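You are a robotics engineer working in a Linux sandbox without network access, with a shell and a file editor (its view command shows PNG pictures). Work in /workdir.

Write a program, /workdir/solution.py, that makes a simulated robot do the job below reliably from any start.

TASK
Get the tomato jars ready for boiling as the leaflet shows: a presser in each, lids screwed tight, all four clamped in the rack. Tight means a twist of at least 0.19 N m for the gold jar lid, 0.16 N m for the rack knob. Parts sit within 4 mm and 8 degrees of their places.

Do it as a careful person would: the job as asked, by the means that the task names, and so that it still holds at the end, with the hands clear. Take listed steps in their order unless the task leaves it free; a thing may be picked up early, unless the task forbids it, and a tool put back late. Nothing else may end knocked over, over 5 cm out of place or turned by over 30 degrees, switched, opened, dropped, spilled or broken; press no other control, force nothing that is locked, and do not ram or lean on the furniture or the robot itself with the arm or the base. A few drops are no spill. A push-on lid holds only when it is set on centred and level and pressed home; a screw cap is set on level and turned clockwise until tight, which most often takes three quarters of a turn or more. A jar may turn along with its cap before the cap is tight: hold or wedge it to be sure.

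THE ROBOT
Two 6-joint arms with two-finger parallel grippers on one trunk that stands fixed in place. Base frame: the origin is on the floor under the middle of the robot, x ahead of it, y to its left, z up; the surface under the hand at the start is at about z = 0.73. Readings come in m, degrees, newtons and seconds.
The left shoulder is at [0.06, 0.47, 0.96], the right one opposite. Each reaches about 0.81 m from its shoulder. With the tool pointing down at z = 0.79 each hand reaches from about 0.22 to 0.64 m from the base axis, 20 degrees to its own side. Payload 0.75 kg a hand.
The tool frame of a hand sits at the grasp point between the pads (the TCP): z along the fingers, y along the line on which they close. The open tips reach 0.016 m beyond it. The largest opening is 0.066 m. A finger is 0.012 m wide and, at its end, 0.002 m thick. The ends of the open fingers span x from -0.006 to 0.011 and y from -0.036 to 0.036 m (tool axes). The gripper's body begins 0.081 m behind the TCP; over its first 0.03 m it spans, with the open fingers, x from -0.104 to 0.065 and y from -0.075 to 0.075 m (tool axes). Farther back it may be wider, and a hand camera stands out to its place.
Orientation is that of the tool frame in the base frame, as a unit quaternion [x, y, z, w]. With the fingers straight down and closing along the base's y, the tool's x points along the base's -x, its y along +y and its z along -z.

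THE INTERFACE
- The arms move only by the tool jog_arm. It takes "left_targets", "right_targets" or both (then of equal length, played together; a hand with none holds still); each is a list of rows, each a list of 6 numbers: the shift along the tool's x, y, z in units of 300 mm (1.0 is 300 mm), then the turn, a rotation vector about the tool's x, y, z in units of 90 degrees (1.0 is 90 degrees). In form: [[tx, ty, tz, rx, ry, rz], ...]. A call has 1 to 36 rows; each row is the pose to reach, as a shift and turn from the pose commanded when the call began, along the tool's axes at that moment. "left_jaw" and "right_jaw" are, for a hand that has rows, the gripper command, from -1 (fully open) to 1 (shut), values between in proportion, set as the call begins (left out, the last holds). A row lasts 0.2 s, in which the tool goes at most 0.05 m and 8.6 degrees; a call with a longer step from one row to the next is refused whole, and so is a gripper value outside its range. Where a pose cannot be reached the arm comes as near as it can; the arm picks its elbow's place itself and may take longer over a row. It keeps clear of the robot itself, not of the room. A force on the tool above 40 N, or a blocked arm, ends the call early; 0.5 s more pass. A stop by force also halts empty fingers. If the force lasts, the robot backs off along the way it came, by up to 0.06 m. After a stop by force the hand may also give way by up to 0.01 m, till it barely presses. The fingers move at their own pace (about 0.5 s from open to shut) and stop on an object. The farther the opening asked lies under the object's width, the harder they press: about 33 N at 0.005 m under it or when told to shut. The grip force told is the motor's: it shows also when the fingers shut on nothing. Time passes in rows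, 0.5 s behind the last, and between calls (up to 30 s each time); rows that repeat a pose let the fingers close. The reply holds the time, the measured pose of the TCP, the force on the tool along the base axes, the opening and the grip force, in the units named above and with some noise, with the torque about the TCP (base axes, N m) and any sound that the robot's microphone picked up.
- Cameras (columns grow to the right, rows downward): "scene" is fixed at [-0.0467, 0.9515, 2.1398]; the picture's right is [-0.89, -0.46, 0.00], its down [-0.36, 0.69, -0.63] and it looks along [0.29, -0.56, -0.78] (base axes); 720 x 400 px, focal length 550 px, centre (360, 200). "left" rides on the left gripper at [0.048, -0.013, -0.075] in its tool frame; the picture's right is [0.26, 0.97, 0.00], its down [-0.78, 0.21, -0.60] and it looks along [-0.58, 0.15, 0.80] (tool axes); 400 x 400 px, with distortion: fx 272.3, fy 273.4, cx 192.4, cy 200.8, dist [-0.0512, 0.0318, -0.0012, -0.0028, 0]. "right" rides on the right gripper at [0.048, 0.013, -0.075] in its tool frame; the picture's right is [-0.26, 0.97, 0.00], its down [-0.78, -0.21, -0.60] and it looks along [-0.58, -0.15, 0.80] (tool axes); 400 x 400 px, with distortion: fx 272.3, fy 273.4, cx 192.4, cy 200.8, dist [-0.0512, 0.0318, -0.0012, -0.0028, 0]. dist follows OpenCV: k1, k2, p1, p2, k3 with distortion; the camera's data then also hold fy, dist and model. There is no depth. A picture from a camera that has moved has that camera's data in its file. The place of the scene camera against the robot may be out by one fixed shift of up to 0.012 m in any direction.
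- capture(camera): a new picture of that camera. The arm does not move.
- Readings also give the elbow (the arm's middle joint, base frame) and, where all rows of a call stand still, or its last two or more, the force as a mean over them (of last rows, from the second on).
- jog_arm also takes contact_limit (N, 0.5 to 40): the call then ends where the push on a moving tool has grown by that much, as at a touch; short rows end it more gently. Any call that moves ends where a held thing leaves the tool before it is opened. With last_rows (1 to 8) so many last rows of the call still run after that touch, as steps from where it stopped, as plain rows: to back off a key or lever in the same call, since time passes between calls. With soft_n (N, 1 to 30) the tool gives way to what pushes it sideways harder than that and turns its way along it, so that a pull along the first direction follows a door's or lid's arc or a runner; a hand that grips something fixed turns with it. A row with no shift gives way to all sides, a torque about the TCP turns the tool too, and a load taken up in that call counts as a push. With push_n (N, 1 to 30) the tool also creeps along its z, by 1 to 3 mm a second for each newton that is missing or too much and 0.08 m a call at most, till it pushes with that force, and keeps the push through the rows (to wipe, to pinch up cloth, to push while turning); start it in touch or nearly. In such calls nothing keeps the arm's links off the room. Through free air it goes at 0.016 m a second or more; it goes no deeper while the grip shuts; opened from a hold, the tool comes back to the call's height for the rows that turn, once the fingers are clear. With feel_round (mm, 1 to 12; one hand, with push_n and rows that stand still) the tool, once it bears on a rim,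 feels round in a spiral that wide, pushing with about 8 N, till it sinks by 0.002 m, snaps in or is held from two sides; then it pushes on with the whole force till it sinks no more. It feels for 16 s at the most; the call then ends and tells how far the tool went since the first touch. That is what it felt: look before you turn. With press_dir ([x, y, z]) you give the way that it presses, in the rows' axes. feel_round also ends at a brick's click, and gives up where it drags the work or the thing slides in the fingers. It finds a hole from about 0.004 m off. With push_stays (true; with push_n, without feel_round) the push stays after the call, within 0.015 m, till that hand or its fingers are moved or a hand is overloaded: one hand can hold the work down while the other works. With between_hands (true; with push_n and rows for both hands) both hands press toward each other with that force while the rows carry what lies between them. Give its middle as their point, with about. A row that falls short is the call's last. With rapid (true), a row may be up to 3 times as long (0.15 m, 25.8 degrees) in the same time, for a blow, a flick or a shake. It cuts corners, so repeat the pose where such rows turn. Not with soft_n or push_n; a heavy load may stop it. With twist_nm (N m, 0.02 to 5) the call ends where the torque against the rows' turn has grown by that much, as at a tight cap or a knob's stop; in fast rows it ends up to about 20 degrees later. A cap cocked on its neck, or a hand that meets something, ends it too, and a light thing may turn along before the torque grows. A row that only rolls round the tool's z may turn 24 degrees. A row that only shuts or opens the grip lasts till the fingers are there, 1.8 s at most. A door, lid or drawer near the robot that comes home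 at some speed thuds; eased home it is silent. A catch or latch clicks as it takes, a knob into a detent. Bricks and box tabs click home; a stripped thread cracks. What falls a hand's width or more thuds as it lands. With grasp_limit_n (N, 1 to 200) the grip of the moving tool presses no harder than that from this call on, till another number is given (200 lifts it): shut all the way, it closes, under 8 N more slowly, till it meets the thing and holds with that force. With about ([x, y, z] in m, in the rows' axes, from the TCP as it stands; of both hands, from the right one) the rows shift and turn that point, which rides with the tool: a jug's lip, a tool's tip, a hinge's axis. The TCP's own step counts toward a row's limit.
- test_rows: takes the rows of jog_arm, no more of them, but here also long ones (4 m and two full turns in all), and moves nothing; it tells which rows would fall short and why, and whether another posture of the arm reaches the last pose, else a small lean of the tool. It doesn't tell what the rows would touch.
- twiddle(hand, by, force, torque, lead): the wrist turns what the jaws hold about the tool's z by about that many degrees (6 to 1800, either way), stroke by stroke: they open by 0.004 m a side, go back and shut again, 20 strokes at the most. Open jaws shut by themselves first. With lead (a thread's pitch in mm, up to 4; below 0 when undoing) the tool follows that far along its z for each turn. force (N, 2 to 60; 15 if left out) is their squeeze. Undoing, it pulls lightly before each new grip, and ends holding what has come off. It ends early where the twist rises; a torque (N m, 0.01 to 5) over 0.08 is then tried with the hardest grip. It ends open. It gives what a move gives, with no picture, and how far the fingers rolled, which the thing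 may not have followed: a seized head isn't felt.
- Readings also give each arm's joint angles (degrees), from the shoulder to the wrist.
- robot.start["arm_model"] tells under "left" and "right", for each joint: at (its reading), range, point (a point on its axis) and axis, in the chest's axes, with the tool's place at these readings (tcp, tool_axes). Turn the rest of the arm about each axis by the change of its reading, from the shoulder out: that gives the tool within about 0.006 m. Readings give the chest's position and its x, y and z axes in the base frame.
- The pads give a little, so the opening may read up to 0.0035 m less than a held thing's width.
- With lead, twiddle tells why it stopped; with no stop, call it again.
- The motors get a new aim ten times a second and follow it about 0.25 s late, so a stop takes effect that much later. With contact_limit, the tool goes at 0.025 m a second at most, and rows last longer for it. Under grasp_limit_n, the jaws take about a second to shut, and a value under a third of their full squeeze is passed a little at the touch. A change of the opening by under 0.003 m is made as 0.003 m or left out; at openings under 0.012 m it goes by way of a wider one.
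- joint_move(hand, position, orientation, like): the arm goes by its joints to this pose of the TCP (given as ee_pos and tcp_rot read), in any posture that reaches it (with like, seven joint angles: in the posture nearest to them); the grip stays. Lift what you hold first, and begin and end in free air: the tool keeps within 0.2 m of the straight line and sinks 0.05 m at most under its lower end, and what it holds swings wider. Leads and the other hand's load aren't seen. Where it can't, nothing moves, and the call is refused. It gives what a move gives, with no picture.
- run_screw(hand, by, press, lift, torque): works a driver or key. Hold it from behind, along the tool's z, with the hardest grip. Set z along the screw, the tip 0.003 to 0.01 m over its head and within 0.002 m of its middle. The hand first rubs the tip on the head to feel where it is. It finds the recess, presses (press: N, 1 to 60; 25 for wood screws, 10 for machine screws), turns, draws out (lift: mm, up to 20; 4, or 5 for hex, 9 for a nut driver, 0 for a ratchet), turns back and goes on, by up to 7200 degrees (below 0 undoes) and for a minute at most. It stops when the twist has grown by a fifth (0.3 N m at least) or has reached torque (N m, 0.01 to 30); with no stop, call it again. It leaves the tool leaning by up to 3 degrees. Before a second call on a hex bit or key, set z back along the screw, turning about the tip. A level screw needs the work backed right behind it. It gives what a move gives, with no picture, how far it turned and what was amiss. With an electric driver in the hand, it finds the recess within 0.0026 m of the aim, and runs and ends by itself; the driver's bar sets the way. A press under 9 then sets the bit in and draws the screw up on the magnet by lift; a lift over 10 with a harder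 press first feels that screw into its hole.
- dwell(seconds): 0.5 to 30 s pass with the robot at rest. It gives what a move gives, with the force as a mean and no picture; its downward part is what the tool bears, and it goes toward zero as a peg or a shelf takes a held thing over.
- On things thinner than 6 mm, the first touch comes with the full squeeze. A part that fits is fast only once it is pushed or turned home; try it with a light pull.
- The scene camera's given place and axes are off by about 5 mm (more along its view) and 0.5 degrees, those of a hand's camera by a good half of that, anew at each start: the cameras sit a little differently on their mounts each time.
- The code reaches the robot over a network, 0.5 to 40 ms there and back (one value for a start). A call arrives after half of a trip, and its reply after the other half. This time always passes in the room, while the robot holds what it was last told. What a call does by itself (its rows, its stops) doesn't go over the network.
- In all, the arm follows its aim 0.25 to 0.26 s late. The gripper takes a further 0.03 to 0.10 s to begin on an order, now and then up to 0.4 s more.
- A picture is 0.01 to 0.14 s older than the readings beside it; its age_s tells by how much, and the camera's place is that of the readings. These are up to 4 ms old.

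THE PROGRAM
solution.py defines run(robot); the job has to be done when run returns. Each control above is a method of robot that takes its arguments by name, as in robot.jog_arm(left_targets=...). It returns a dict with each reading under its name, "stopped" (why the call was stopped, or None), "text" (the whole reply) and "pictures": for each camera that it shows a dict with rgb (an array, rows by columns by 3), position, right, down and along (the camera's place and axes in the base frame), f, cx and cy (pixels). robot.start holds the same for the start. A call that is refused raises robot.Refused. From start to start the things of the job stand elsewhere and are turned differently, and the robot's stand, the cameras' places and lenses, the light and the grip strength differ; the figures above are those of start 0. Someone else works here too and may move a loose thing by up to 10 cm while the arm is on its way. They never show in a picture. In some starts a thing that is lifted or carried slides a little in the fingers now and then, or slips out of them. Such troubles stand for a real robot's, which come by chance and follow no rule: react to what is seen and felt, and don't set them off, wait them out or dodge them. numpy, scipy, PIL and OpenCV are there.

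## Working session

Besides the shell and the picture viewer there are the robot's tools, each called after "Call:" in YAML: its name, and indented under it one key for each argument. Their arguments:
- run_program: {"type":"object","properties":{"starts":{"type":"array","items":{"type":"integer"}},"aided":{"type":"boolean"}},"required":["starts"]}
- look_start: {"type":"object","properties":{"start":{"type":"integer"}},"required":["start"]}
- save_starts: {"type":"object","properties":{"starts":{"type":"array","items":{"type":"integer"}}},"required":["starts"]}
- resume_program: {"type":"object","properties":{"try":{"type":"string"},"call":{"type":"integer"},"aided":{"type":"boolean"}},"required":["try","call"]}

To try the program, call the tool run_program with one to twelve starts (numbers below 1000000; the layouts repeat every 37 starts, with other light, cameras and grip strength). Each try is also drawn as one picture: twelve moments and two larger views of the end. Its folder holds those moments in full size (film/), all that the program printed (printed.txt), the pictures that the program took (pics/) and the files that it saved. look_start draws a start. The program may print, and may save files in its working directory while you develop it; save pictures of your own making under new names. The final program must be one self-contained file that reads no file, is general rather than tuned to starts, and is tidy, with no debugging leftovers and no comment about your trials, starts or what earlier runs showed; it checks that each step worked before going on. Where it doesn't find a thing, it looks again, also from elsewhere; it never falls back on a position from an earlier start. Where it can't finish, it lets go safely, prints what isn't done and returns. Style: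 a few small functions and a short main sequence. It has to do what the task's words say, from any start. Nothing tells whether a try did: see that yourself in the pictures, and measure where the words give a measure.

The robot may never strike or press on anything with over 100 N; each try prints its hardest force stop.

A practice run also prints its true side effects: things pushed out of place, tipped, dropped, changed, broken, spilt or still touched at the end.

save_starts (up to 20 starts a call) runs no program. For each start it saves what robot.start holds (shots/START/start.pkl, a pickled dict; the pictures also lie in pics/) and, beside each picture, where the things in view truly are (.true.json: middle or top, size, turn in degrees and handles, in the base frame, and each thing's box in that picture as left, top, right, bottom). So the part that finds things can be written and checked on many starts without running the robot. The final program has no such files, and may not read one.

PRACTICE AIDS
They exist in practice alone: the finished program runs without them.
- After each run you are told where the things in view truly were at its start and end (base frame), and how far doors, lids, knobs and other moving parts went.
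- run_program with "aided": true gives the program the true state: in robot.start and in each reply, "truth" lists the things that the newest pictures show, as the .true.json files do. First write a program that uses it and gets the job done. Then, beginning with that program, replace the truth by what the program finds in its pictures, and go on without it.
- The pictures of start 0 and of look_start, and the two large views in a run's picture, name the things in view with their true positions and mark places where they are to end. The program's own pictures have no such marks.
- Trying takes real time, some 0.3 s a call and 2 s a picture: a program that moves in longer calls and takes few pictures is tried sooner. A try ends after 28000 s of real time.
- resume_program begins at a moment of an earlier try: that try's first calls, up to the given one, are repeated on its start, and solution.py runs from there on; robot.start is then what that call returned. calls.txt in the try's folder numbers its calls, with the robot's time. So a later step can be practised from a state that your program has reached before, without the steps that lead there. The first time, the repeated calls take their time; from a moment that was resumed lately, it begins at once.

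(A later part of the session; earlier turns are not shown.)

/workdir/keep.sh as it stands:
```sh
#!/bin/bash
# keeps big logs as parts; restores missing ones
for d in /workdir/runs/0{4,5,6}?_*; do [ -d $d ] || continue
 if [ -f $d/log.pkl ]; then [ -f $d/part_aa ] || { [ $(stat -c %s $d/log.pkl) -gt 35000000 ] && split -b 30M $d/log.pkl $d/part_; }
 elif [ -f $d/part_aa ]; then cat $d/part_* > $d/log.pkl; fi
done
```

Call:
run_program:
  starts: [154,155,157,166,168,149,156,159,161,165,172,174]
  aided: true

```text
start 154: the program ran to its end; ended at 2296 s after 1292 calls; force stops 2, the hardest at 43 N; side effects: none; picture: runs/053_start154/film.png
truly, at the start (base frame, m): boiling rack middle [0.441, -0.101, 0.794], turned -92.0 degrees; small tomato jar middle [0.476, 0.084, 0.779], turned -90.0 degrees; jar presser middle [0.369, 0.068, 0.745], turned -48.0 degrees; small tomato jar middle [0.484, 0.226, 0.779], turned -103.0 degrees; jar presser middle [0.291, 0.276, 0.738], turned -161.0 degrees; small tomato jar middle [0.559, 0.121, 0.779], turned -49.0 degrees; jar presser middle [0.324, 0.154, 0.738], turned -100.0 degrees; small tomato jar middle [0.598, 0.255, 0.779], turned -137.0 degrees; jar presser middle [0.404, 0.271, 0.746], turned -90.0 degrees; clamp plate middle [0.594, -0.3, 0.748], turned -90.0 degrees; gold jar lid middle [0.405, -0.27, 0.744], turned -90.0 degrees; gold jar lid middle [0.45, -0.373, 0.744], turned 114.0 degrees; gold jar lid middle [0.487, -0.27, 0.744], turned -90.0 degrees; gold jar lid middle [0.556, -0.426, 0.744], turned -76.0 degrees; rack knob middle [0.465, -0.44, 0.748], turned -90.0 degrees; jar lid board middle [0.515, -0.355, 0.734], turned -90.0 degrees
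truly, at the end (base frame, m): boiling rack middle [0.304, -0.047, 0.794], turned -95.0 degrees; small tomato jar middle [0.253, -0.087, 0.778], turned 50.0 degrees; jar presser middle [0.263, 0.004, 0.807], turned -144.0 degrees; small tomato jar middle [0.345, -0.098, 0.778], turned 106.0 degrees; small tomato jar middle [0.263, 0.002, 0.778], turned 148.0 degrees; small tomato jar middle [0.353, -0.003, 0.778], turned 47.0 degrees; clamp plate middle [0.303, -0.047, 0.832], turned -42.0 degrees; gold jar lid middle [0.345, -0.098, 0.815], turned -165.0 degrees; gold jar lid middle [0.253, -0.087, 0.815], turned -90.0 degrees; gold jar lid middle [0.353, -0.003, 0.815], turned -177.0 degrees; gold jar lid middle [0.263, 0.002, 0.815], turned -130.0 degrees; rack knob middle [0.304, -0.047, 0.852], turned -35.0 degrees; jar lid board middle [0.515, -0.355, 0.734], turned -90.0 degrees; tomato jar board middle [0.516, 0.169, 0.734], turned -90.0 degrees; orange t-shirt middle [0.626, 0.458, 0.767], its own corners (two of the hem, then the upper outer ends) [[0.559, 0.456, 0.738], [0.615, 0.46, 0.737], [0.659, 0.363, 0.737], [0.572, 0.535, 0.737]], the middle of its top edge [0.73, 0.447, 0.738], 21% lying open; small wash basket middle [0.63, 0.448, 0.763], turned -90.0 degrees
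Trouble: a jar does not go into its seat
Trouble: a presser is no longer where it was
Lid 1 is tight at 0.24 N m.
Lid 2 is tight at 0.27 N m.
Lid 3 is tight at 0.26 N m.
Lid 4 is tight at 0.24 N m.
The knob is tight at 0.28 N m.

start 155: the program ran to its end; ended at 2038 s after 1151 calls; force stops 0; side effects: none; picture: runs/053_start155/film.png
truly, at the start (base frame, m): boiling rack middle [0.42, -0.098, 0.794], turned 180.0 degrees; small tomato jar middle [0.464, 0.08, 0.779], turned -90.0 degrees; jar presser middle [0.373, 0.067, 0.746], turned -143.0 degrees; small tomato jar middle [0.5, 0.251, 0.779], turned 179.0 degrees; jar presser middle [0.391, 0.131, 0.746], turned -90.0 degrees; small tomato jar middle [0.578, 0.07, 0.779], turned 56.0 degrees; jar presser middle [0.278, 0.279, 0.738], turned -92.0 degrees; small tomato jar middle [0.602, 0.201, 0.779], turned -17.0 degrees; jar presser middle [0.273, 0.17, 0.738], turned -64.0 degrees; clamp plate middle [0.594, -0.3, 0.748], turned -90.0 degrees; gold jar lid middle [0.405, -0.27, 0.744], turned -90.0 degrees; gold jar lid middle [0.262, -0.326, 0.736], turned -141.0 degrees; gold jar lid middle [0.487, -0.27, 0.744], turned -90.0 degrees; gold jar lid middle [0.536, -0.456, 0.744], turned 169.0 degrees; rack knob middle [0.465, -0.44, 0.748], turned -90.0 degrees; tomato jar board middle [0.504, 0.165, 0.734], turned -90.0 degrees
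truly, at the end (base frame, m): boiling rack middle [0.3, -0.065, 0.794], turned 177.0 degrees; small tomato jar middle [0.252, -0.107, 0.778], turned -115.0 degrees; jar presser middle [0.257, -0.015, 0.807], turned 80.0 degrees; small tomato jar middle [0.344, -0.111, 0.778], turned 56.0 degrees; small tomato jar middle [0.255, -0.015, 0.778], turned -130.0 degrees; small tomato jar middle [0.348, -0.02, 0.778], turned 155.0 degrees; clamp plate middle [0.3, -0.064, 0.832], turned -50.0 degrees; gold jar lid middle [0.252, -0.107, 0.815], turned 180.0 degrees; gold jar lid middle [0.344, -0.111, 0.815], turned 121.0 degrees; gold jar lid middle [0.348, -0.02, 0.815], turned 167.0 degrees; gold jar lid middle [0.255, -0.015, 0.815], turned 128.0 degrees; rack knob middle [0.3, -0.065, 0.852], turned -44.0 degrees; tomato jar board middle [0.504, 0.165, 0.734], turned -90.0 degrees; jar lid board middle [0.515, -0.355, 0.734], turned -90.0 degrees; orange t-shirt middle [0.627, 0.458, 0.767], its own corners (two of the hem, then the upper outer ends) [[0.559, 0.456, 0.738], [0.615, 0.46, 0.737], [0.659, 0.363, 0.737], [0.572, 0.535, 0.737]], the middle of its top edge [0.73, 0.447, 0.738], 21% lying open; small wash basket middle [0.63, 0.448, 0.763], turned -90.0 degrees
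Trouble: a lid is no longer where it was
Lid 1 is tight at 0.26 N m.
Lid 2 is tight at 0.30 N m.
Lid 3 is tight at 0.23 N m.
Lid 4 is tight at 0.29 N m.
The knob is tight at 0.36 N m.

start 157: the program ran to its end; ended at 1914 s after 1003 calls; force stops 0; side effects: none; picture: runs/053_start157/film.png
truly, at the start (base frame, m): boiling rack middle [0.48, 0.105, 0.794], turned -90.0 degrees; small tomato jar middle [0.499, 0.288, 0.779], turned -167.0 degrees; jar presser middle [0.369, 0.275, 0.745], turned -83.0 degrees; small tomato jar middle [0.511, 0.427, 0.779], turned 68.0 degrees; jar presser middle [0.339, 0.335, 0.738], turned 94.0 degrees; small tomato jar middle [0.605, 0.46, 0.779], turned 154.0 degrees; jar presser middle [0.376, 0.487, 0.746], turned 87.0 degrees; small tomato jar middle [0.613, 0.363, 0.779], turned 87.0 degrees; jar presser middle [0.294, 0.415, 0.738], turned -28.0 degrees; clamp plate middle [0.592, -0.099, 0.748], turned -88.0 degrees; gold jar lid middle [0.388, -0.243, 0.744], turned -83.0 degrees; gold jar lid middle [0.208, -0.056, 0.736], turned -27.0 degrees; gold jar lid middle [0.593, -0.248, 0.744], turned 67.0 degrees; gold jar lid middle [0.483, -0.114, 0.744], turned -158.0 degrees; rack knob middle [0.469, -0.244, 0.748], turned -88.0 degrees; tomato jar board middle [0.515, 0.365, 0.734], turned -90.0 degrees
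truly, at the end (base frame, m): boiling rack middle [0.31, 0.064, 0.794], turned -77.0 degrees; small tomato jar middle [0.277, 0.008, 0.778], turned 136.0 degrees; jar presser middle [0.254, 0.098, 0.807], turned -132.0 degrees; small tomato jar middle [0.366, 0.029, 0.778], turned 20.0 degrees; jar presser middle [0.277, 0.007, 0.807], turned 56.0 degrees; small tomato jar middle [0.344, 0.118, 0.778], turned 119.0 degrees; jar presser middle [0.344, 0.116, 0.807], turned 32.0 degrees; small tomato jar middle [0.255, 0.097, 0.778], turned 31.0 degrees; jar presser middle [0.366, 0.027, 0.807], turned -65.0 degrees; clamp plate middle [0.592, -0.099, 0.748], turned -88.0 degrees; gold jar lid middle [0.277, 0.008, 0.819], turned -50.0 degrees; gold jar lid middle [0.366, 0.029, 0.819], turned -4.0 degrees; gold jar lid middle [0.593, -0.248, 0.744], turned 67.0 degrees; gold jar lid middle [0.297, -0.274, 0.736], turned 12.0 degrees; rack knob middle [0.469, -0.244, 0.748], turned -88.0 degrees; tomato jar board middle [0.515, 0.365, 0.734], turned -90.0 degrees
Trouble: the rack is not where it was slid to
Trouble: a lid cannot be gripped where it is
Trouble: a lid cannot be gripped where it is
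Trouble: a lid cannot be gripped where it is
Trouble: a lid cannot be gripped where it is
Trouble: a lid cannot be gripped where it is
Trouble: a lid cannot be gripped where it is
Trouble: a lid cannot be gripped where it is
Trouble: the right arm cannot put a lid there
Not done: lid 3

start 166: the program ran to its end; ended at 1879 s after 1066 calls; force stops 1, the hardest at 44 N; side effects: none; picture: runs/053_start166/film.png
truly, at the start (base frame, m): boiling rack middle [0.48, -0.095, 0.794], turned -90.0 degrees; small tomato jar middle [0.47, 0.057, 0.779], turned -9.0 degrees; jar presser middle [0.382, 0.097, 0.746], turned 159.0 degrees; small tomato jar middle [0.475, 0.18, 0.779], turned -90.0 degrees; jar presser middle [0.313, 0.29, 0.738], turned 56.0 degrees; small tomato jar middle [0.565, 0.08, 0.779], turned -90.0 degrees; jar presser middle [0.407, 0.231, 0.746], turned -88.0 degrees; small tomato jar middle [0.604, 0.17, 0.779], turned -69.0 degrees; jar presser middle [0.332, 0.209, 0.738], turned -65.0 degrees; clamp plate middle [0.593, -0.29, 0.748], turned -88.0 degrees; gold jar lid middle [0.38, -0.463, 0.742], turned -136.0 degrees; gold jar lid middle [0.363, -0.363, 0.742], turned 113.0 degrees; gold jar lid middle [0.485, -0.264, 0.744], turned -88.0 degrees; gold jar lid middle [0.558, -0.418, 0.744], turned -100.0 degrees; rack knob middle [0.47, -0.435, 0.748], turned -88.0 degrees; jar lid board middle [0.516, -0.348, 0.734], turned -88.0 degrees
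truly, at the end (base frame, m): boiling rack middle [0.304, -0.049, 0.794], turned -95.0 degrees; small tomato jar middle [0.255, -0.092, 0.778], turned -125.0 degrees; small tomato jar middle [0.346, -0.098, 0.778], turned 70.0 degrees; small tomato jar middle [0.263, 0.002, 0.778], turned 97.0 degrees; small tomato jar middle [0.354, -0.006, 0.778], turned 116.0 degrees; clamp plate middle [0.304, -0.049, 0.832], turned -47.0 degrees; gold jar lid middle [0.346, -0.098, 0.815], turned -171.0 degrees; gold jar lid middle [0.255, -0.092, 0.815], turned 21.0 degrees; gold jar lid middle [0.354, -0.006, 0.815], turned -173.0 degrees; gold jar lid middle [0.263, 0.002, 0.815], turned -155.0 degrees; rack knob middle [0.304, -0.049, 0.852], turned -29.0 degrees; tomato jar board middle [0.515, 0.165, 0.734], turned -90.0 degrees; jar lid board middle [0.517, -0.348, 0.734], turned -88.0 degrees; orange t-shirt middle [0.626, 0.458, 0.767], its own corners (two of the hem, then the upper outer ends) [[0.559, 0.456, 0.738], [0.615, 0.46, 0.737], [0.659, 0.363, 0.737], [0.572, 0.535, 0.737]], the middle of its top edge [0.73, 0.447, 0.738], 21% lying open
Lid 1 is tight at 0.26 N m.
Lid 2 is tight at 0.26 N m.
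Lid 3 is tight at 0.25 N m.
Lid 4 is tight at 0.28 N m.
The knob is tight at 0.33 N m.

start 168: the program ran to its end; ended at 1997 s after 1118 calls; force stops 0; side effects: none; picture: runs/053_start168/film.png
truly, at the start (base frame, m): boiling rack middle [0.433, -0.091, 0.794], turned -92.0 degrees; small tomato jar middle [0.475, 0.08, 0.779], turned -90.0 degrees; jar presser middle [0.402, 0.063, 0.746], turned -90.0 degrees; small tomato jar middle [0.559, 0.164, 0.779], turned 157.0 degrees; jar presser middle [0.386, 0.203, 0.746], turned 133.0 degrees; small tomato jar middle [0.606, 0.064, 0.779], turned -44.0 degrees; jar presser middle [0.301, 0.242, 0.738], turned -157.0 degrees; small tomato jar middle [0.527, 0.264, 0.779], turned 21.0 degrees; jar presser middle [0.402, 0.267, 0.746], turned -90.0 degrees; clamp plate middle [0.594, -0.3, 0.748], turned -90.0 degrees; gold jar lid middle [0.387, -0.481, 0.742], turned 24.0 degrees; gold jar lid middle [0.36, -0.371, 0.741], turned -85.0 degrees; gold jar lid middle [0.487, -0.27, 0.744], turned -90.0 degrees; gold jar lid middle [0.491, -0.36, 0.744], turned -90.0 degrees; rack knob middle [0.465, -0.44, 0.748], turned -90.0 degrees; jar lid board middle [0.515, -0.355, 0.734], turned -90.0 degrees
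truly, at the end (base frame, m): boiling rack middle [0.297, -0.051, 0.794], turned -94.0 degrees; small tomato jar middle [0.247, -0.091, 0.778], turned 158.0 degrees; small tomato jar middle [0.346, -0.007, 0.778], turned -26.0 degrees; small tomato jar middle [0.256, -0.002, 0.778], turned 130.0 degrees; small tomato jar middle [0.34, -0.098, 0.778], turned 126.0 degrees; clamp plate middle [0.297, -0.05, 0.832], turned -43.0 degrees; gold jar lid middle [0.247, -0.091, 0.815], turned -26.0 degrees; gold jar lid middle [0.34, -0.098, 0.815], turned -145.0 degrees; gold jar lid middle [0.256, -0.002, 0.815], turned -151.0 degrees; gold jar lid middle [0.346, -0.007, 0.815], turned -172.0 degrees; rack knob middle [0.297, -0.051, 0.852], turned -25.0 degrees; jar lid board middle [0.515, -0.355, 0.734], turned -90.0 degrees; tomato jar board middle [0.515, 0.165, 0.734], turned -90.0 degrees; orange t-shirt middle [0.627, 0.458, 0.767], its own corners (two of the hem, then the upper outer ends) [[0.559, 0.456, 0.738], [0.615, 0.46, 0.737], [0.659, 0.363, 0.737], [0.572, 0.535, 0.737]], the middle of its top edge [0.73, 0.447, 0.738], 21% lying open
Trouble: a presser is no longer where it was
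Lid 1 is tight at 0.24 N m.
Lid 2 is tight at 0.32 N m.
Lid 3 is tight at 0.29 N m.
Lid 4 is tight at 0.26 N m.
The knob is tight at 0.30 N m.

start 149: the program ran to its end; ended at 1988 s after 1124 calls; force stops 1, the hardest at 40 N; side effects: none; picture: runs/053_start149/film.png
truly, at the start (base frame, m): boiling rack middle [0.517, -0.003, 0.794], turned -92.0 degrees; small tomato jar middle [0.525, 0.18, 0.779], turned -90.0 degrees; jar presser middle [0.454, 0.229, 0.746], turned -73.0 degrees; small tomato jar middle [0.613, 0.165, 0.779], turned 124.0 degrees; jar presser middle [0.335, 0.232, 0.738], turned 27.0 degrees; small tomato jar middle [0.603, 0.303, 0.779], turned -25.0 degrees; jar presser middle [0.44, 0.317, 0.746], turned 72.0 degrees; small tomato jar middle [0.689, 0.309, 0.779], turned 174.0 degrees; jar presser middle [0.334, 0.37, 0.738], turned -146.0 degrees; clamp plate middle [0.644, -0.2, 0.748], turned -90.0 degrees; gold jar lid middle [0.455, -0.17, 0.744], turned -90.0 degrees; gold jar lid middle [0.431, -0.333, 0.744], turned -139.0 degrees; gold jar lid middle [0.633, -0.331, 0.744], turned -10.0 degrees; gold jar lid middle [0.535, -0.234, 0.744], turned 19.0 degrees; rack knob middle [0.515, -0.34, 0.748], turned -90.0 degrees; jar lid board middle [0.565, -0.255, 0.734], turned -90.0 degrees
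truly, at the end (base frame, m): boiling rack middle [0.301, 0.006, 0.794], turned -88.0 degrees; small tomato jar middle [0.349, -0.037, 0.778], turned 61.0 degrees; small tomato jar middle [0.347, 0.053, 0.778], turned -37.0 degrees; small tomato jar middle [0.257, -0.04, 0.778], turned -142.0 degrees; small tomato jar middle [0.255, 0.05, 0.778], turned -27.0 degrees; clamp plate middle [0.301, 0.006, 0.832], turned -44.0 degrees; gold jar lid middle [0.257, -0.04, 0.815], turned 171.0 degrees; gold jar lid middle [0.349, -0.037, 0.815], turned 155.0 degrees; gold jar lid middle [0.255, 0.05, 0.815], turned -51.0 degrees; gold jar lid middle [0.347, 0.053, 0.815], turned -62.0 degrees; rack knob middle [0.301, 0.006, 0.852], turned -38.0 degrees; jar lid board middle [0.565, -0.255, 0.734], turned -90.0 degrees; tomato jar board middle [0.565, 0.265, 0.734], turned -90.0 degrees
Lid 1 is tight at 0.29 N m.
Lid 2 is tight at 0.23 N m.
Lid 3 is tight at 0.26 N m.
Lid 4 is tight at 0.25 N m.
Trouble: a clamp plate is no longer where it was
The knob is tight at 0.29 N m.

start 156: the program ran to its end; ended at 2075 s after 1147 calls; force stops 0; side effects: none; picture: runs/053_start156/film.png
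truly, at the start (base frame, m): boiling rack middle [0.533, -0.042, 0.794], turned -90.0 degrees; small tomato jar middle [0.613, 0.315, 0.779], turned -84.0 degrees; jar presser middle [0.533, 0.172, 0.746], turned 95.0 degrees; small tomato jar middle [0.521, 0.256, 0.779], turned -105.0 degrees; jar presser middle [0.35, 0.316, 0.738], turned -38.0 degrees; small tomato jar middle [0.603, 0.199, 0.779], turned 95.0 degrees; jar presser middle [0.439, 0.218, 0.746], turned 94.0 degrees; small tomato jar middle [0.694, 0.284, 0.779], turned 177.0 degrees; jar presser middle [0.345, 0.207, 0.738], turned -28.0 degrees; clamp plate middle [0.65, -0.276, 0.748], turned -94.0 degrees; gold jar lid middle [0.463, -0.234, 0.744], turned -94.0 degrees; gold jar lid middle [0.421, -0.333, 0.743], turned -171.0 degrees; gold jar lid middle [0.589, -0.417, 0.744], turned -56.0 degrees; gold jar lid middle [0.538, -0.32, 0.744], turned 41.0 degrees; rack knob middle [0.516, -0.399, 0.748], turned -6.0 degrees; jar lid board middle [0.567, -0.326, 0.734], turned -94.0 degrees
truly, at the end (base frame, m): boiling rack middle [0.302, 0.005, 0.794], turned -99.0 degrees; small tomato jar middle [0.249, -0.031, 0.778], turned 133.0 degrees; small tomato jar middle [0.34, -0.046, 0.778], turned -111.0 degrees; small tomato jar middle [0.356, 0.042, 0.778], turned -84.0 degrees; small tomato jar middle [0.265, 0.057, 0.778], turned -25.0 degrees; clamp plate middle [0.303, 0.005, 0.832], turned -45.0 degrees; gold jar lid middle [0.249, -0.031, 0.815], turned 176.0 degrees; gold jar lid middle [0.34, -0.046, 0.815], turned 118.0 degrees; gold jar lid middle [0.265, 0.057, 0.815], turned -115.0 degrees; gold jar lid middle [0.356, 0.042, 0.815], turned -43.0 degrees; rack knob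 middle [0.302, 0.005, 0.852], turned 62.0 degrees; tomato jar board middle [0.565, 0.215, 0.734], turned -90.0 degrees; jar lid board middle [0.567, -0.326, 0.734], turned -94.0 degrees
Trouble: a presser is no longer where it was
Lid 1 is tight at 0.25 N m.
Lid 2 is tight at 0.30 N m.
Lid 3 is tight at 0.28 N m.
Lid 4 is tight at 0.24 N m.
The knob is tight at 0.31 N m.

start 159: the program ran to its end; ended at 2068 s after 1163 calls; force stops 1, the hardest at 40 N; side effects: none; picture: runs/053_start159/film.png
truly, at the start (base frame, m): boiling rack middle [0.464, -0.052, 0.794], turned -93.0 degrees; small tomato jar middle [0.479, 0.218, 0.779], turned -64.0 degrees; jar presser middle [0.402, 0.113, 0.746], turned -90.0 degrees; small tomato jar middle [0.506, 0.324, 0.779], turned 175.0 degrees; jar presser middle [0.307, 0.227, 0.738], turned -135.0 degrees; small tomato jar middle [0.593, 0.118, 0.779], turned 100.0 degrees; jar presser middle [0.372, 0.182, 0.746], turned 168.0 degrees; small tomato jar middle [0.612, 0.245, 0.779], turned -22.0 degrees; jar presser middle [0.314, 0.338, 0.738], turned 75.0 degrees; clamp plate middle [0.609, -0.242, 0.748], turned -86.0 degrees; gold jar lid middle [0.405, -0.22, 0.744], turned -90.0 degrees; gold jar lid middle [0.264, -0.262, 0.736], turned -63.0 degrees; gold jar lid middle [0.485, -0.314, 0.744], turned -74.0 degrees; gold jar lid middle [0.552, -0.416, 0.744], turned 179.0 degrees; rack knob middle [0.465, -0.39, 0.748], turned -90.0 degrees; tomato jar board middle [0.515, 0.215, 0.734], turned -90.0 degrees
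truly, at the end (base frame, m): boiling rack middle [0.308, -0.004, 0.794], turned -85.0 degrees; small tomato jar middle [0.266, -0.053, 0.778], turned -166.0 degrees; jar presser middle [0.259, 0.038, 0.807], turned 130.0 degrees; small tomato jar middle [0.358, -0.045, 0.778], turned -142.0 degrees; small tomato jar middle [0.26, 0.036, 0.778], turned -94.0 degrees; small tomato jar middle [0.348, 0.046, 0.778], turned 158.0 degrees; clamp plate middle [0.308, -0.004, 0.832], turned -46.0 degrees; gold jar lid middle [0.266, -0.053, 0.815], turned 172.0 degrees; gold jar lid middle [0.358, -0.045, 0.815], turned 39.0 degrees; gold jar lid middle [0.348, 0.046, 0.815], turned -156.0 degrees; gold jar lid middle [0.26, 0.036, 0.815], turned 126.0 degrees; rack knob middle [0.308, -0.004, 0.852], turned -32.0 degrees; jar lid board middle [0.515, -0.305, 0.734], turned -90.0 degrees; tomato jar board middle [0.515, 0.215, 0.734], turned -90.0 degrees
Trouble: the left arm was stopped: stopped in row 7 (left hand): the held thing left the tool; the commanded pose is now the measured one
Lid 1 is tight at 0.23 N m.
Lid 2 is tight at 0.30 N m.
Lid 3 is tight at 0.27 N m.
Lid 4 is tight at 0.29 N m.
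The knob is tight at 0.37 N m.

start 161: the program ran to its end; ended at 1879 s after 1045 calls; force stops 1, the hardest at 45 N; side effects: none; picture: runs/053_start161/film.png
truly, at the start (base frame, m): boiling rack middle [0.48, 0.005, 0.794], turned -90.0 degrees; small tomato jar middle [0.388, 0.162, 0.779], turned -107.0 degrees; jar presser middle [0.628, 0.266, 0.746], turned 5.0 degrees; small tomato jar middle [0.507, 0.27, 0.779], turned 85.0 degrees; jar presser middle [0.344, 0.383, 0.738], turned -29.0 degrees; small tomato jar middle [0.605, 0.166, 0.779], turned -95.0 degrees; jar presser middle [0.402, 0.299, 0.746], turned -90.0 degrees; small tomato jar middle [0.506, 0.36, 0.779], turned -23.0 degrees; jar presser middle [0.288, 0.302, 0.738], turned -156.0 degrees; clamp plate middle [0.594, -0.2, 0.748], turned -90.0 degrees; gold jar lid middle [0.461, -0.254, 0.744], turned 168.0 degrees; gold jar lid middle [0.317, -0.277, 0.736], turned 109.0 degrees; gold jar lid middle [0.487, -0.17, 0.744], turned -90.0 degrees; gold jar lid middle [0.554, -0.355, 0.744], turned -126.0 degrees; jar lid board middle [0.515, -0.255, 0.734], turned -90.0 degrees; tomato jar board middle [0.515, 0.265, 0.734], turned -90.0 degrees
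truly, at the end (base frame, m): boiling rack middle [0.301, -0.008, 0.794], turned -90.0 degrees; small tomato jar middle [0.347, -0.053, 0.778], turned -51.0 degrees; small tomato jar middle [0.348, 0.037, 0.778], turned -114.0 degrees; small tomato jar middle [0.256, 0.037, 0.778], turned 92.0 degrees; small tomato jar middle [0.255, -0.056, 0.778], turned 130.0 degrees; clamp plate middle [0.301, -0.009, 0.832], turned -45.0 degrees; gold jar lid middle [0.255, -0.056, 0.815], turned 78.0 degrees; gold jar lid middle [0.347, -0.053, 0.815], turned 20.0 degrees; gold jar lid middle [0.256, 0.037, 0.815], turned -163.0 degrees; gold jar lid middle [0.348, 0.037, 0.815], turned 159.0 degrees; rack knob middle [0.301, -0.008, 0.852], turned -35.0 degrees; tomato jar board middle [0.515, 0.265, 0.734], turned -90.0 degrees; jar lid board middle [0.515, -0.255, 0.734], turned -90.0 degrees
Lid 1 is tight at 0.31 N m.
Lid 2 is tight at 0.28 N m.
Lid 3 is tight at 0.25 N m.
Lid 4 is tight at 0.26 N m.
The knob is tight at 0.36 N m.

start 165: the program ran to its end; ended at 2079 s after 1191 calls; force stops 2, the hardest at 44 N; side effects: none; picture: runs/053_start165/film.png
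truly, at the start (base frame, m): boiling rack middle [0.487, 0.004, 0.794], turned -95.0 degrees; small tomato jar middle [0.357, 0.161, 0.776], turned 91.0 degrees; jar presser middle [0.665, 0.265, 0.744], turned -117.0 degrees; small tomato jar middle [0.475, 0.347, 0.779], turned -2.0 degrees; jar presser middle [0.402, 0.231, 0.746], turned -90.0 degrees; small tomato jar middle [0.569, 0.247, 0.779], turned 120.0 degrees; jar presser middle [0.324, 0.238, 0.738], turned 101.0 degrees; small tomato jar middle [0.591, 0.347, 0.779], turned 141.0 degrees; jar presser middle [0.371, 0.358, 0.746], turned -77.0 degrees; clamp plate middle [0.594, -0.2, 0.748], turned -90.0 degrees; gold jar lid middle [0.406, -0.196, 0.744], turned 95.0 degrees; gold jar lid middle [0.372, -0.319, 0.744], turned 36.0 degrees; gold jar lid middle [0.487, -0.17, 0.744], turned -90.0 degrees; gold jar lid middle [0.59, -0.348, 0.744], turned -159.0 degrees; rack knob middle [0.467, -0.305, 0.748], turned 143.0 degrees; jar lid board middle [0.515, -0.255, 0.734], turned -90.0 degrees
truly, at the end (base frame, m): boiling rack middle [0.302, -0.006, 0.794], turned -88.0 degrees; small tomato jar middle [0.258, -0.055, 0.778], turned -119.0 degrees; small tomato jar middle [0.35, -0.048, 0.778], turned -31.0 degrees; small tomato jar middle [0.256, 0.038, 0.778], turned -27.0 degrees; small tomato jar middle [0.348, 0.042, 0.778], turned -44.0 degrees; clamp plate middle [0.303, -0.005, 0.832], turned -45.0 degrees; gold jar lid middle [0.258, -0.055, 0.815], turned -30.0 degrees; gold jar lid middle [0.35, -0.048, 0.815], turned -124.0 degrees; gold jar lid middle [0.348, 0.042, 0.815], turned -156.0 degrees; gold jar lid middle [0.256, 0.038, 0.815], turned 166.0 degrees; rack knob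 middle [0.302, -0.006, 0.852], turned -175.0 degrees; tomato jar board middle [0.514, 0.265, 0.734], turned -90.0 degrees; jar lid board middle [0.515, -0.255, 0.734], turned -90.0 degrees
Lid 1 is tight at 0.23 N m.
Lid 2 is tight at 0.24 N m.
Lid 3 is tight at 0.23 N m.
Lid 4 is tight at 0.25 N m.
The knob is tight at 0.36 N m.

start 172: the program ran to its end; ended at 2097 s after 1168 calls; force stops 0; side effects: none; picture: runs/053_start172/film.png
truly, at the start (base frame, m): boiling rack middle [0.468, 0.007, 0.794], turned -90.0 degrees; small tomato jar middle [0.412, 0.164, 0.779], turned 64.0 degrees; jar presser middle [0.582, 0.352, 0.746], turned -103.0 degrees; small tomato jar middle [0.612, 0.282, 0.779], turned -13.0 degrees; jar presser middle [0.281, 0.298, 0.738], turned -88.0 degrees; small tomato jar middle [0.518, 0.216, 0.779], turned 19.0 degrees; jar presser middle [0.405, 0.282, 0.746], turned 95.0 degrees; small tomato jar middle [0.515, 0.358, 0.779], turned 91.0 degrees; jar presser middle [0.402, 0.367, 0.746], turned -90.0 degrees; clamp plate middle [0.594, -0.2, 0.748], turned -90.0 degrees; gold jar lid middle [0.361, -0.34, 0.742], turned -49.0 degrees; gold jar lid middle [0.385, -0.234, 0.744], turned -47.0 degrees; gold jar lid middle [0.487, -0.17, 0.744], turned -90.0 degrees; gold jar lid middle [0.478, -0.251, 0.744], turned -138.0 degrees; rack knob middle [0.465, -0.34, 0.748], turned -90.0 degrees; jar lid board middle [0.515, -0.255, 0.734], turned -90.0 degrees
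truly, at the end (base frame, m): boiling rack middle [0.31, -0.007, 0.794], turned -96.0 degrees; small tomato jar middle [0.351, -0.056, 0.778], turned 117.0 degrees; small tomato jar middle [0.271, 0.043, 0.778], turned 167.0 degrees; small tomato jar middle [0.36, 0.035, 0.778], turned -142.0 degrees; small tomato jar middle [0.26, -0.046, 0.778], turned -146.0 degrees; clamp plate middle [0.311, -0.007, 0.832], turned -44.0 degrees; gold jar lid middle [0.351, -0.056, 0.815], turned -118.0 degrees; gold jar lid middle [0.26, -0.046, 0.815], turned -138.0 degrees; gold jar lid middle [0.271, 0.043, 0.815], turned -173.0 degrees; gold jar lid middle [0.36, 0.035, 0.815], turned 76.0 degrees; rack knob middle [0.31, -0.007, 0.852], turned -36.0 degrees; tomato jar board middle [0.515, 0.265, 0.734], turned -90.0 degrees; jar lid board middle [0.515, -0.255, 0.734], turned -90.0 degrees
Trouble: the rack is not where it was slid to
Trouble: a presser is no longer where it was
Lid 1 is tight at 0.25 N m.
Lid 2 is tight at 0.24 N m.
Lid 3 is tight at 0.30 N m.
Lid 4 is tight at 0.28 N m.
The knob is tight at 0.35 N m.

start 174: the program ran to its end; ended at 2194 s after 1216 calls; force stops 0; side effects: none; picture: runs/053_start174/film.png
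truly, at the start (base frame, m): boiling rack middle [0.486, -0.044, 0.794], turned -84.0 degrees; small tomato jar middle [0.519, 0.129, 0.779], turned 116.0 degrees; jar presser middle [0.493, 0.215, 0.746], turned 169.0 degrees; small tomato jar middle [0.619, 0.141, 0.779], turned -89.0 degrees; jar presser middle [0.402, 0.181, 0.746], turned -90.0 degrees; small tomato jar middle [0.586, 0.32, 0.779], turned 108.0 degrees; jar presser middle [0.27, 0.213, 0.738], turned 17.0 degrees; small tomato jar middle [0.565, 0.23, 0.779], turned -90.0 degrees; jar presser middle [0.294, 0.295, 0.738], turned 67.0 degrees; clamp plate middle [0.609, -0.369, 0.748], turned 115.0 degrees; gold jar lid middle [0.405, -0.22, 0.744], turned -90.0 degrees; gold jar lid middle [0.366, -0.353, 0.742], turned -163.0 degrees; gold jar lid middle [0.487, -0.22, 0.744], turned -90.0 degrees; gold jar lid middle [0.61, -0.225, 0.744], turned 147.0 degrees; rack knob middle [0.465, -0.39, 0.748], turned -90.0 degrees; jar lid board middle [0.515, -0.305, 0.734], turned -90.0 degrees
truly, at the end (base frame, m): boiling rack middle [0.304, -0.004, 0.794], turned -93.0 degrees; small tomato jar middle [0.354, 0.04, 0.778], turned -64.0 degrees; small tomato jar middle [0.261, 0.044, 0.778], turned 74.0 degrees; small tomato jar middle [0.348, -0.051, 0.778], turned 74.0 degrees; small tomato jar middle [0.256, -0.05, 0.778], turned 109.0 degrees; clamp plate middle [0.305, -0.004, 0.832], turned 170.0 degrees; gold jar lid middle [0.256, -0.05, 0.815], turned 115.0 degrees; gold jar lid middle [0.348, -0.051, 0.815], turned 129.0 degrees; gold jar lid middle [0.354, 0.04, 0.815], turned -180.0 degrees; gold jar lid middle [0.261, 0.044, 0.815], turned 91.0 degrees; rack knob middle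 [0.304, -0.004, 0.852], turned -46.0 degrees; tomato jar board middle [0.515, 0.215, 0.734], turned -90.0 degrees; jar lid board middle [0.515, -0.305, 0.734], turned -90.0 degrees
Trouble: the left arm was stopped: stopped in row 28 (left hand): the held thing left the tool; the commanded pose is now the measured one
Trouble: a presser is no longer where it was
Lid 1 is tight at 0.30 N m.
Lid 2 is tight at 0.27 N m.
Lid 3 is tight at 0.24 N m.
Lid 4 is tight at 0.23 N m.
The knob is tight at 0.30 N m.
```

```bash
cd /workdir && bash keep.sh; ls runs | tail -15; wc -l src/*.py; cat runs/053_start157/log.txt | tail -120
```

```text
052_start131
052_start134
052_start83
053_start149
053_start154
053_start155
053_start156
053_start157
053_start159
053_start161
053_start165
053_start166
053_start168
053_start172
053_start174
   85 src/a_base.py
  255 src/b_arm.py
  105 src/c_view.py
  172 src/d_rack.py
  106 src/dev.py
  204 src/e_things.py
  296 src/f_bench.py
    8 src/final.py
  237 src/g_handling.py
  344 src/h_job.py
 1812 total
452   plan [29.93  0.  ]
455   fit lid [ 391.12 -238.61  738.82] 0.3 0.95 0.98
465   gripped 55.3 [ 3.32  0.03 11.42]
469   held [ 0.96 -0.15 -0.37  0.18  0.15  0.  ] 0.92
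470   watch [ 0.77 -0.05  0.05] 0.97
477   over [ 0.32 -1.38  7.6 ]
479   held [-0.38  0.07 -0.29 -0.15 -0.02  0.  ] 0.95
479   seated [-0.47 -1.    1.72] 0.6 true [ 0. -1. -0.] tilt 1 jar z 0.778 tilt 1
485 rack [310.16  67.32] 0.9
485   fit lid [278.19  10.38 813.79] 0.7 0.88 0.97
485 done lid 2 63s
485 == pack ['lid', 2]
489   fit lid [ 484.7  -109.58  738.99] 1.0 0.9 0.98
489   plan [26.13 20.  ]
492   fit lid [ 484.46 -109.83  738.71] 0.1 0.88 0.89
502   gripped 54.8 [ 4.09  0.   10.98]
506   held [-0.76 -0.15 -0.16  0.03 -0.08 -0.  ] 0.9
516 rack [309.66  66.87] 0.97
520   fit lid [250.52 -88.51 732.15] 2.2 0.84 0.79
520   plan [-inf -20.]
520   plan [-inf -52.]
520   plan [-inf -52.]
520 TROUBLE a lid cannot be gripped where it is
555 rack [310.36  67.05] 0.82
555 survey [('c', 593, -93), ('l', 250, -87), ('l', 595, -242), ('k', 472, -239)]
555 == pack ['lid', 2]
559   fit lid [251.12 -87.05 731.96] 1.2 0.94 0.89
559   plan [ 24.39 -20.  ]
562   fit lid [250.49 -86.9  731.47] 0.6 0.96 0.96
571   gripped 54.8 [ 1.73 -0.04  9.97]
574   held [ 1.26  0.05  0.11  0.21  2.87 -0.  ] 0.93
576   held [-0.19 -0.11 -0.11  0.13 -1.81 -0.  ] 0.97
588 rack [309.8  66.4] 0.95
592   fit lid [250.86 -88.31 732.12] 2.1 0.82 0.8
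592   plan [-inf -20.]
592   plan [-inf -52.]
592   plan [-inf -52.]
592 TROUBLE a lid cannot be gripped where it is
627 rack [310.44  66.96] 0.84
627 survey [('c', 593, -93), ('l', 251, -87), ('l', 595, -242), ('k', 472, -239)]
627 == pack ['lid', 2]
631   fit lid [251.19 -87.04 732.24] 1.1 0.94 0.9
631   plan [ 24.39 -20.  ]
638   fit lid [250.66 -86.52 731.58] 0.5 0.94 0.96
646   gripped 54.8 [1.06 0.07 9.23]
652   held [ 3.55  0.02  0.86 -0.19  3.2   0.  ] 0.93
655   held [-0.2  -0.09 -0.09 -0.34 -2.37  0.  ] 0.96
666 rack [309.97  66.67] 0.93
670   fit lid [249.88 -88.44 732.12] 2.7 0.8 0.78
670   plan [-inf -20.]
670   plan [-inf -52.]
670   plan [-inf -52.]
670 TROUBLE a lid cannot be gripped where it is
705 rack [310.51  67.22] 0.84
705 survey [('c', 593, -93), ('l', 250, -87), ('l', 595, -242), ('k', 472, -240)]
705 == pack ['lid', 2]
709   fit lid [250.55 -86.83 732.27] 1.2 0.95 0.83
709   plan [ 24.38 -20.  ]
712   fit lid [249.93 -86.58 731.47] 0.6 0.93 0.93
719   gripped 54.8 [2.83 0.05 9.98]
722   held [ 1.01  0.02  0.01 -0.11  2.88 -0.  ] 0.9
734 rack [310.03  66.61] 0.97
738   fit lid [250.57 -88.59 732.3 ] 2.2 0.8 0.75
738   plan [-inf -20.]
738   plan [-inf -52.]
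738   plan [-inf -52.]
738 TROUBLE a lid cannot be gripped where it is
773 rack [310.43  67.04] 0.84
773 survey [('c', 593, -93), ('l', 250, -87), ('l', 595, -242), ('k', 472, -239)]
773 == pack ['lid', 2]
777   fit lid [251.32 -87.28 732.47] 1.3 0.94 0.85
777   plan [ 24.52 -20.  ]
781   fit lid [250.6  -87.12 731.48] 0.5 0.94 0.91
785   gripped 55.0 [ 3.21 -0.   11.12]
789   held [ 0.28  0.15 -0.04  0.09  2.55  0.  ] 0.9
801 rack [309.95  66.57] 0.95
805   fit lid [248.71 -90.4  732.21] 2.6 0.8 0.75
805   plan [-inf -20.]
805   plan [-inf -52.]
805   plan [-inf -52.]
805 TROUBLE a lid cannot be gripped where it is
840 rack [310.53  66.99] 0.83
840 survey [('c', 593, -93), ('l', 249, -89), ('l', 595, -242), ('k', 472, -239)]
840 == pack ['lid', 2]
844   fit lid [249.23 -89.03 732.29] 1.2 0.94 0.88
844   plan [ 24.38 -20.  ]
847   fit lid [248.66 -88.83 731.7 ] 0.5 0.96 0.97
850   gripped 55.0 [ 2.77 -0.02 11.09]
853   held [ 0.82  0.1   0.17 -0.26  2.67 -0.  ] 0.9
864 rack [309.84  66.44] 0.95
868   fit lid [250.8  -88.38 732.68] 2.7 0.82 0.77
868   plan [-inf -20.]
868   plan [-inf -52.]
868   plan [-inf -52.]
868 TROUBLE a lid cannot be gripped where it is
903 rack [310.44  67.09] 0.85
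903 survey [('c', 593, -93), ('l', 251, -87), ('l', 595, -242), ('k', 472, -239)]
903 == pack ['lid', 2]
907   fit lid [251.35 -87.34 732.42] 1.4 0.95 0.87
907   plan [ 24.52 -20.  ]
911   fit lid [250.74 -87.07 731.48] 0.3 0.94 0.91
914   gripped 55.3 [ 3.54 -0.03 11.71]
919   held [0.38 0.06 0.12 0.   2.73 0.  ] 0.9
931 rack [309.7   66.52] 0.96
935   fit lid [249.49 -89.61 731.98] 2.0 0.79 0.75
935   plan [-inf -20.]
935   plan [-inf -52.]
935   plan [-inf -52.]
935 TROUBLE a lid cannot be gripped where it is
970 rack [310.48  67.1 ] 0.85
970 survey [('c', 593, -93), ('l', 249, -88), ('l', 595, -242), ('k', 472, -239)]
970 == pack ['lid', 2]
974   fit lid [249.83 -88.06 732.29] 1.1 0.94 0.84
974   plan [ 24.38 -20.  ]
978   fit lid [248.99 -88.05 731.56] 0.5 0.94 0.95
984   gripped 55.3 [ 2.59  0.04 10.11]
987   held [ 0.82  0.06 -0.6   0.72  6.75 -0.  ] 0.88
988 TROUBLE the right arm cannot put a lid there
994   held [-1.71 -0.48  1.92 -0.34 -6.68  0.  ] 0.96
996   held [ 1.02  0.23 -0.95 -0.37 -0.95  0.  ] 0.98
```

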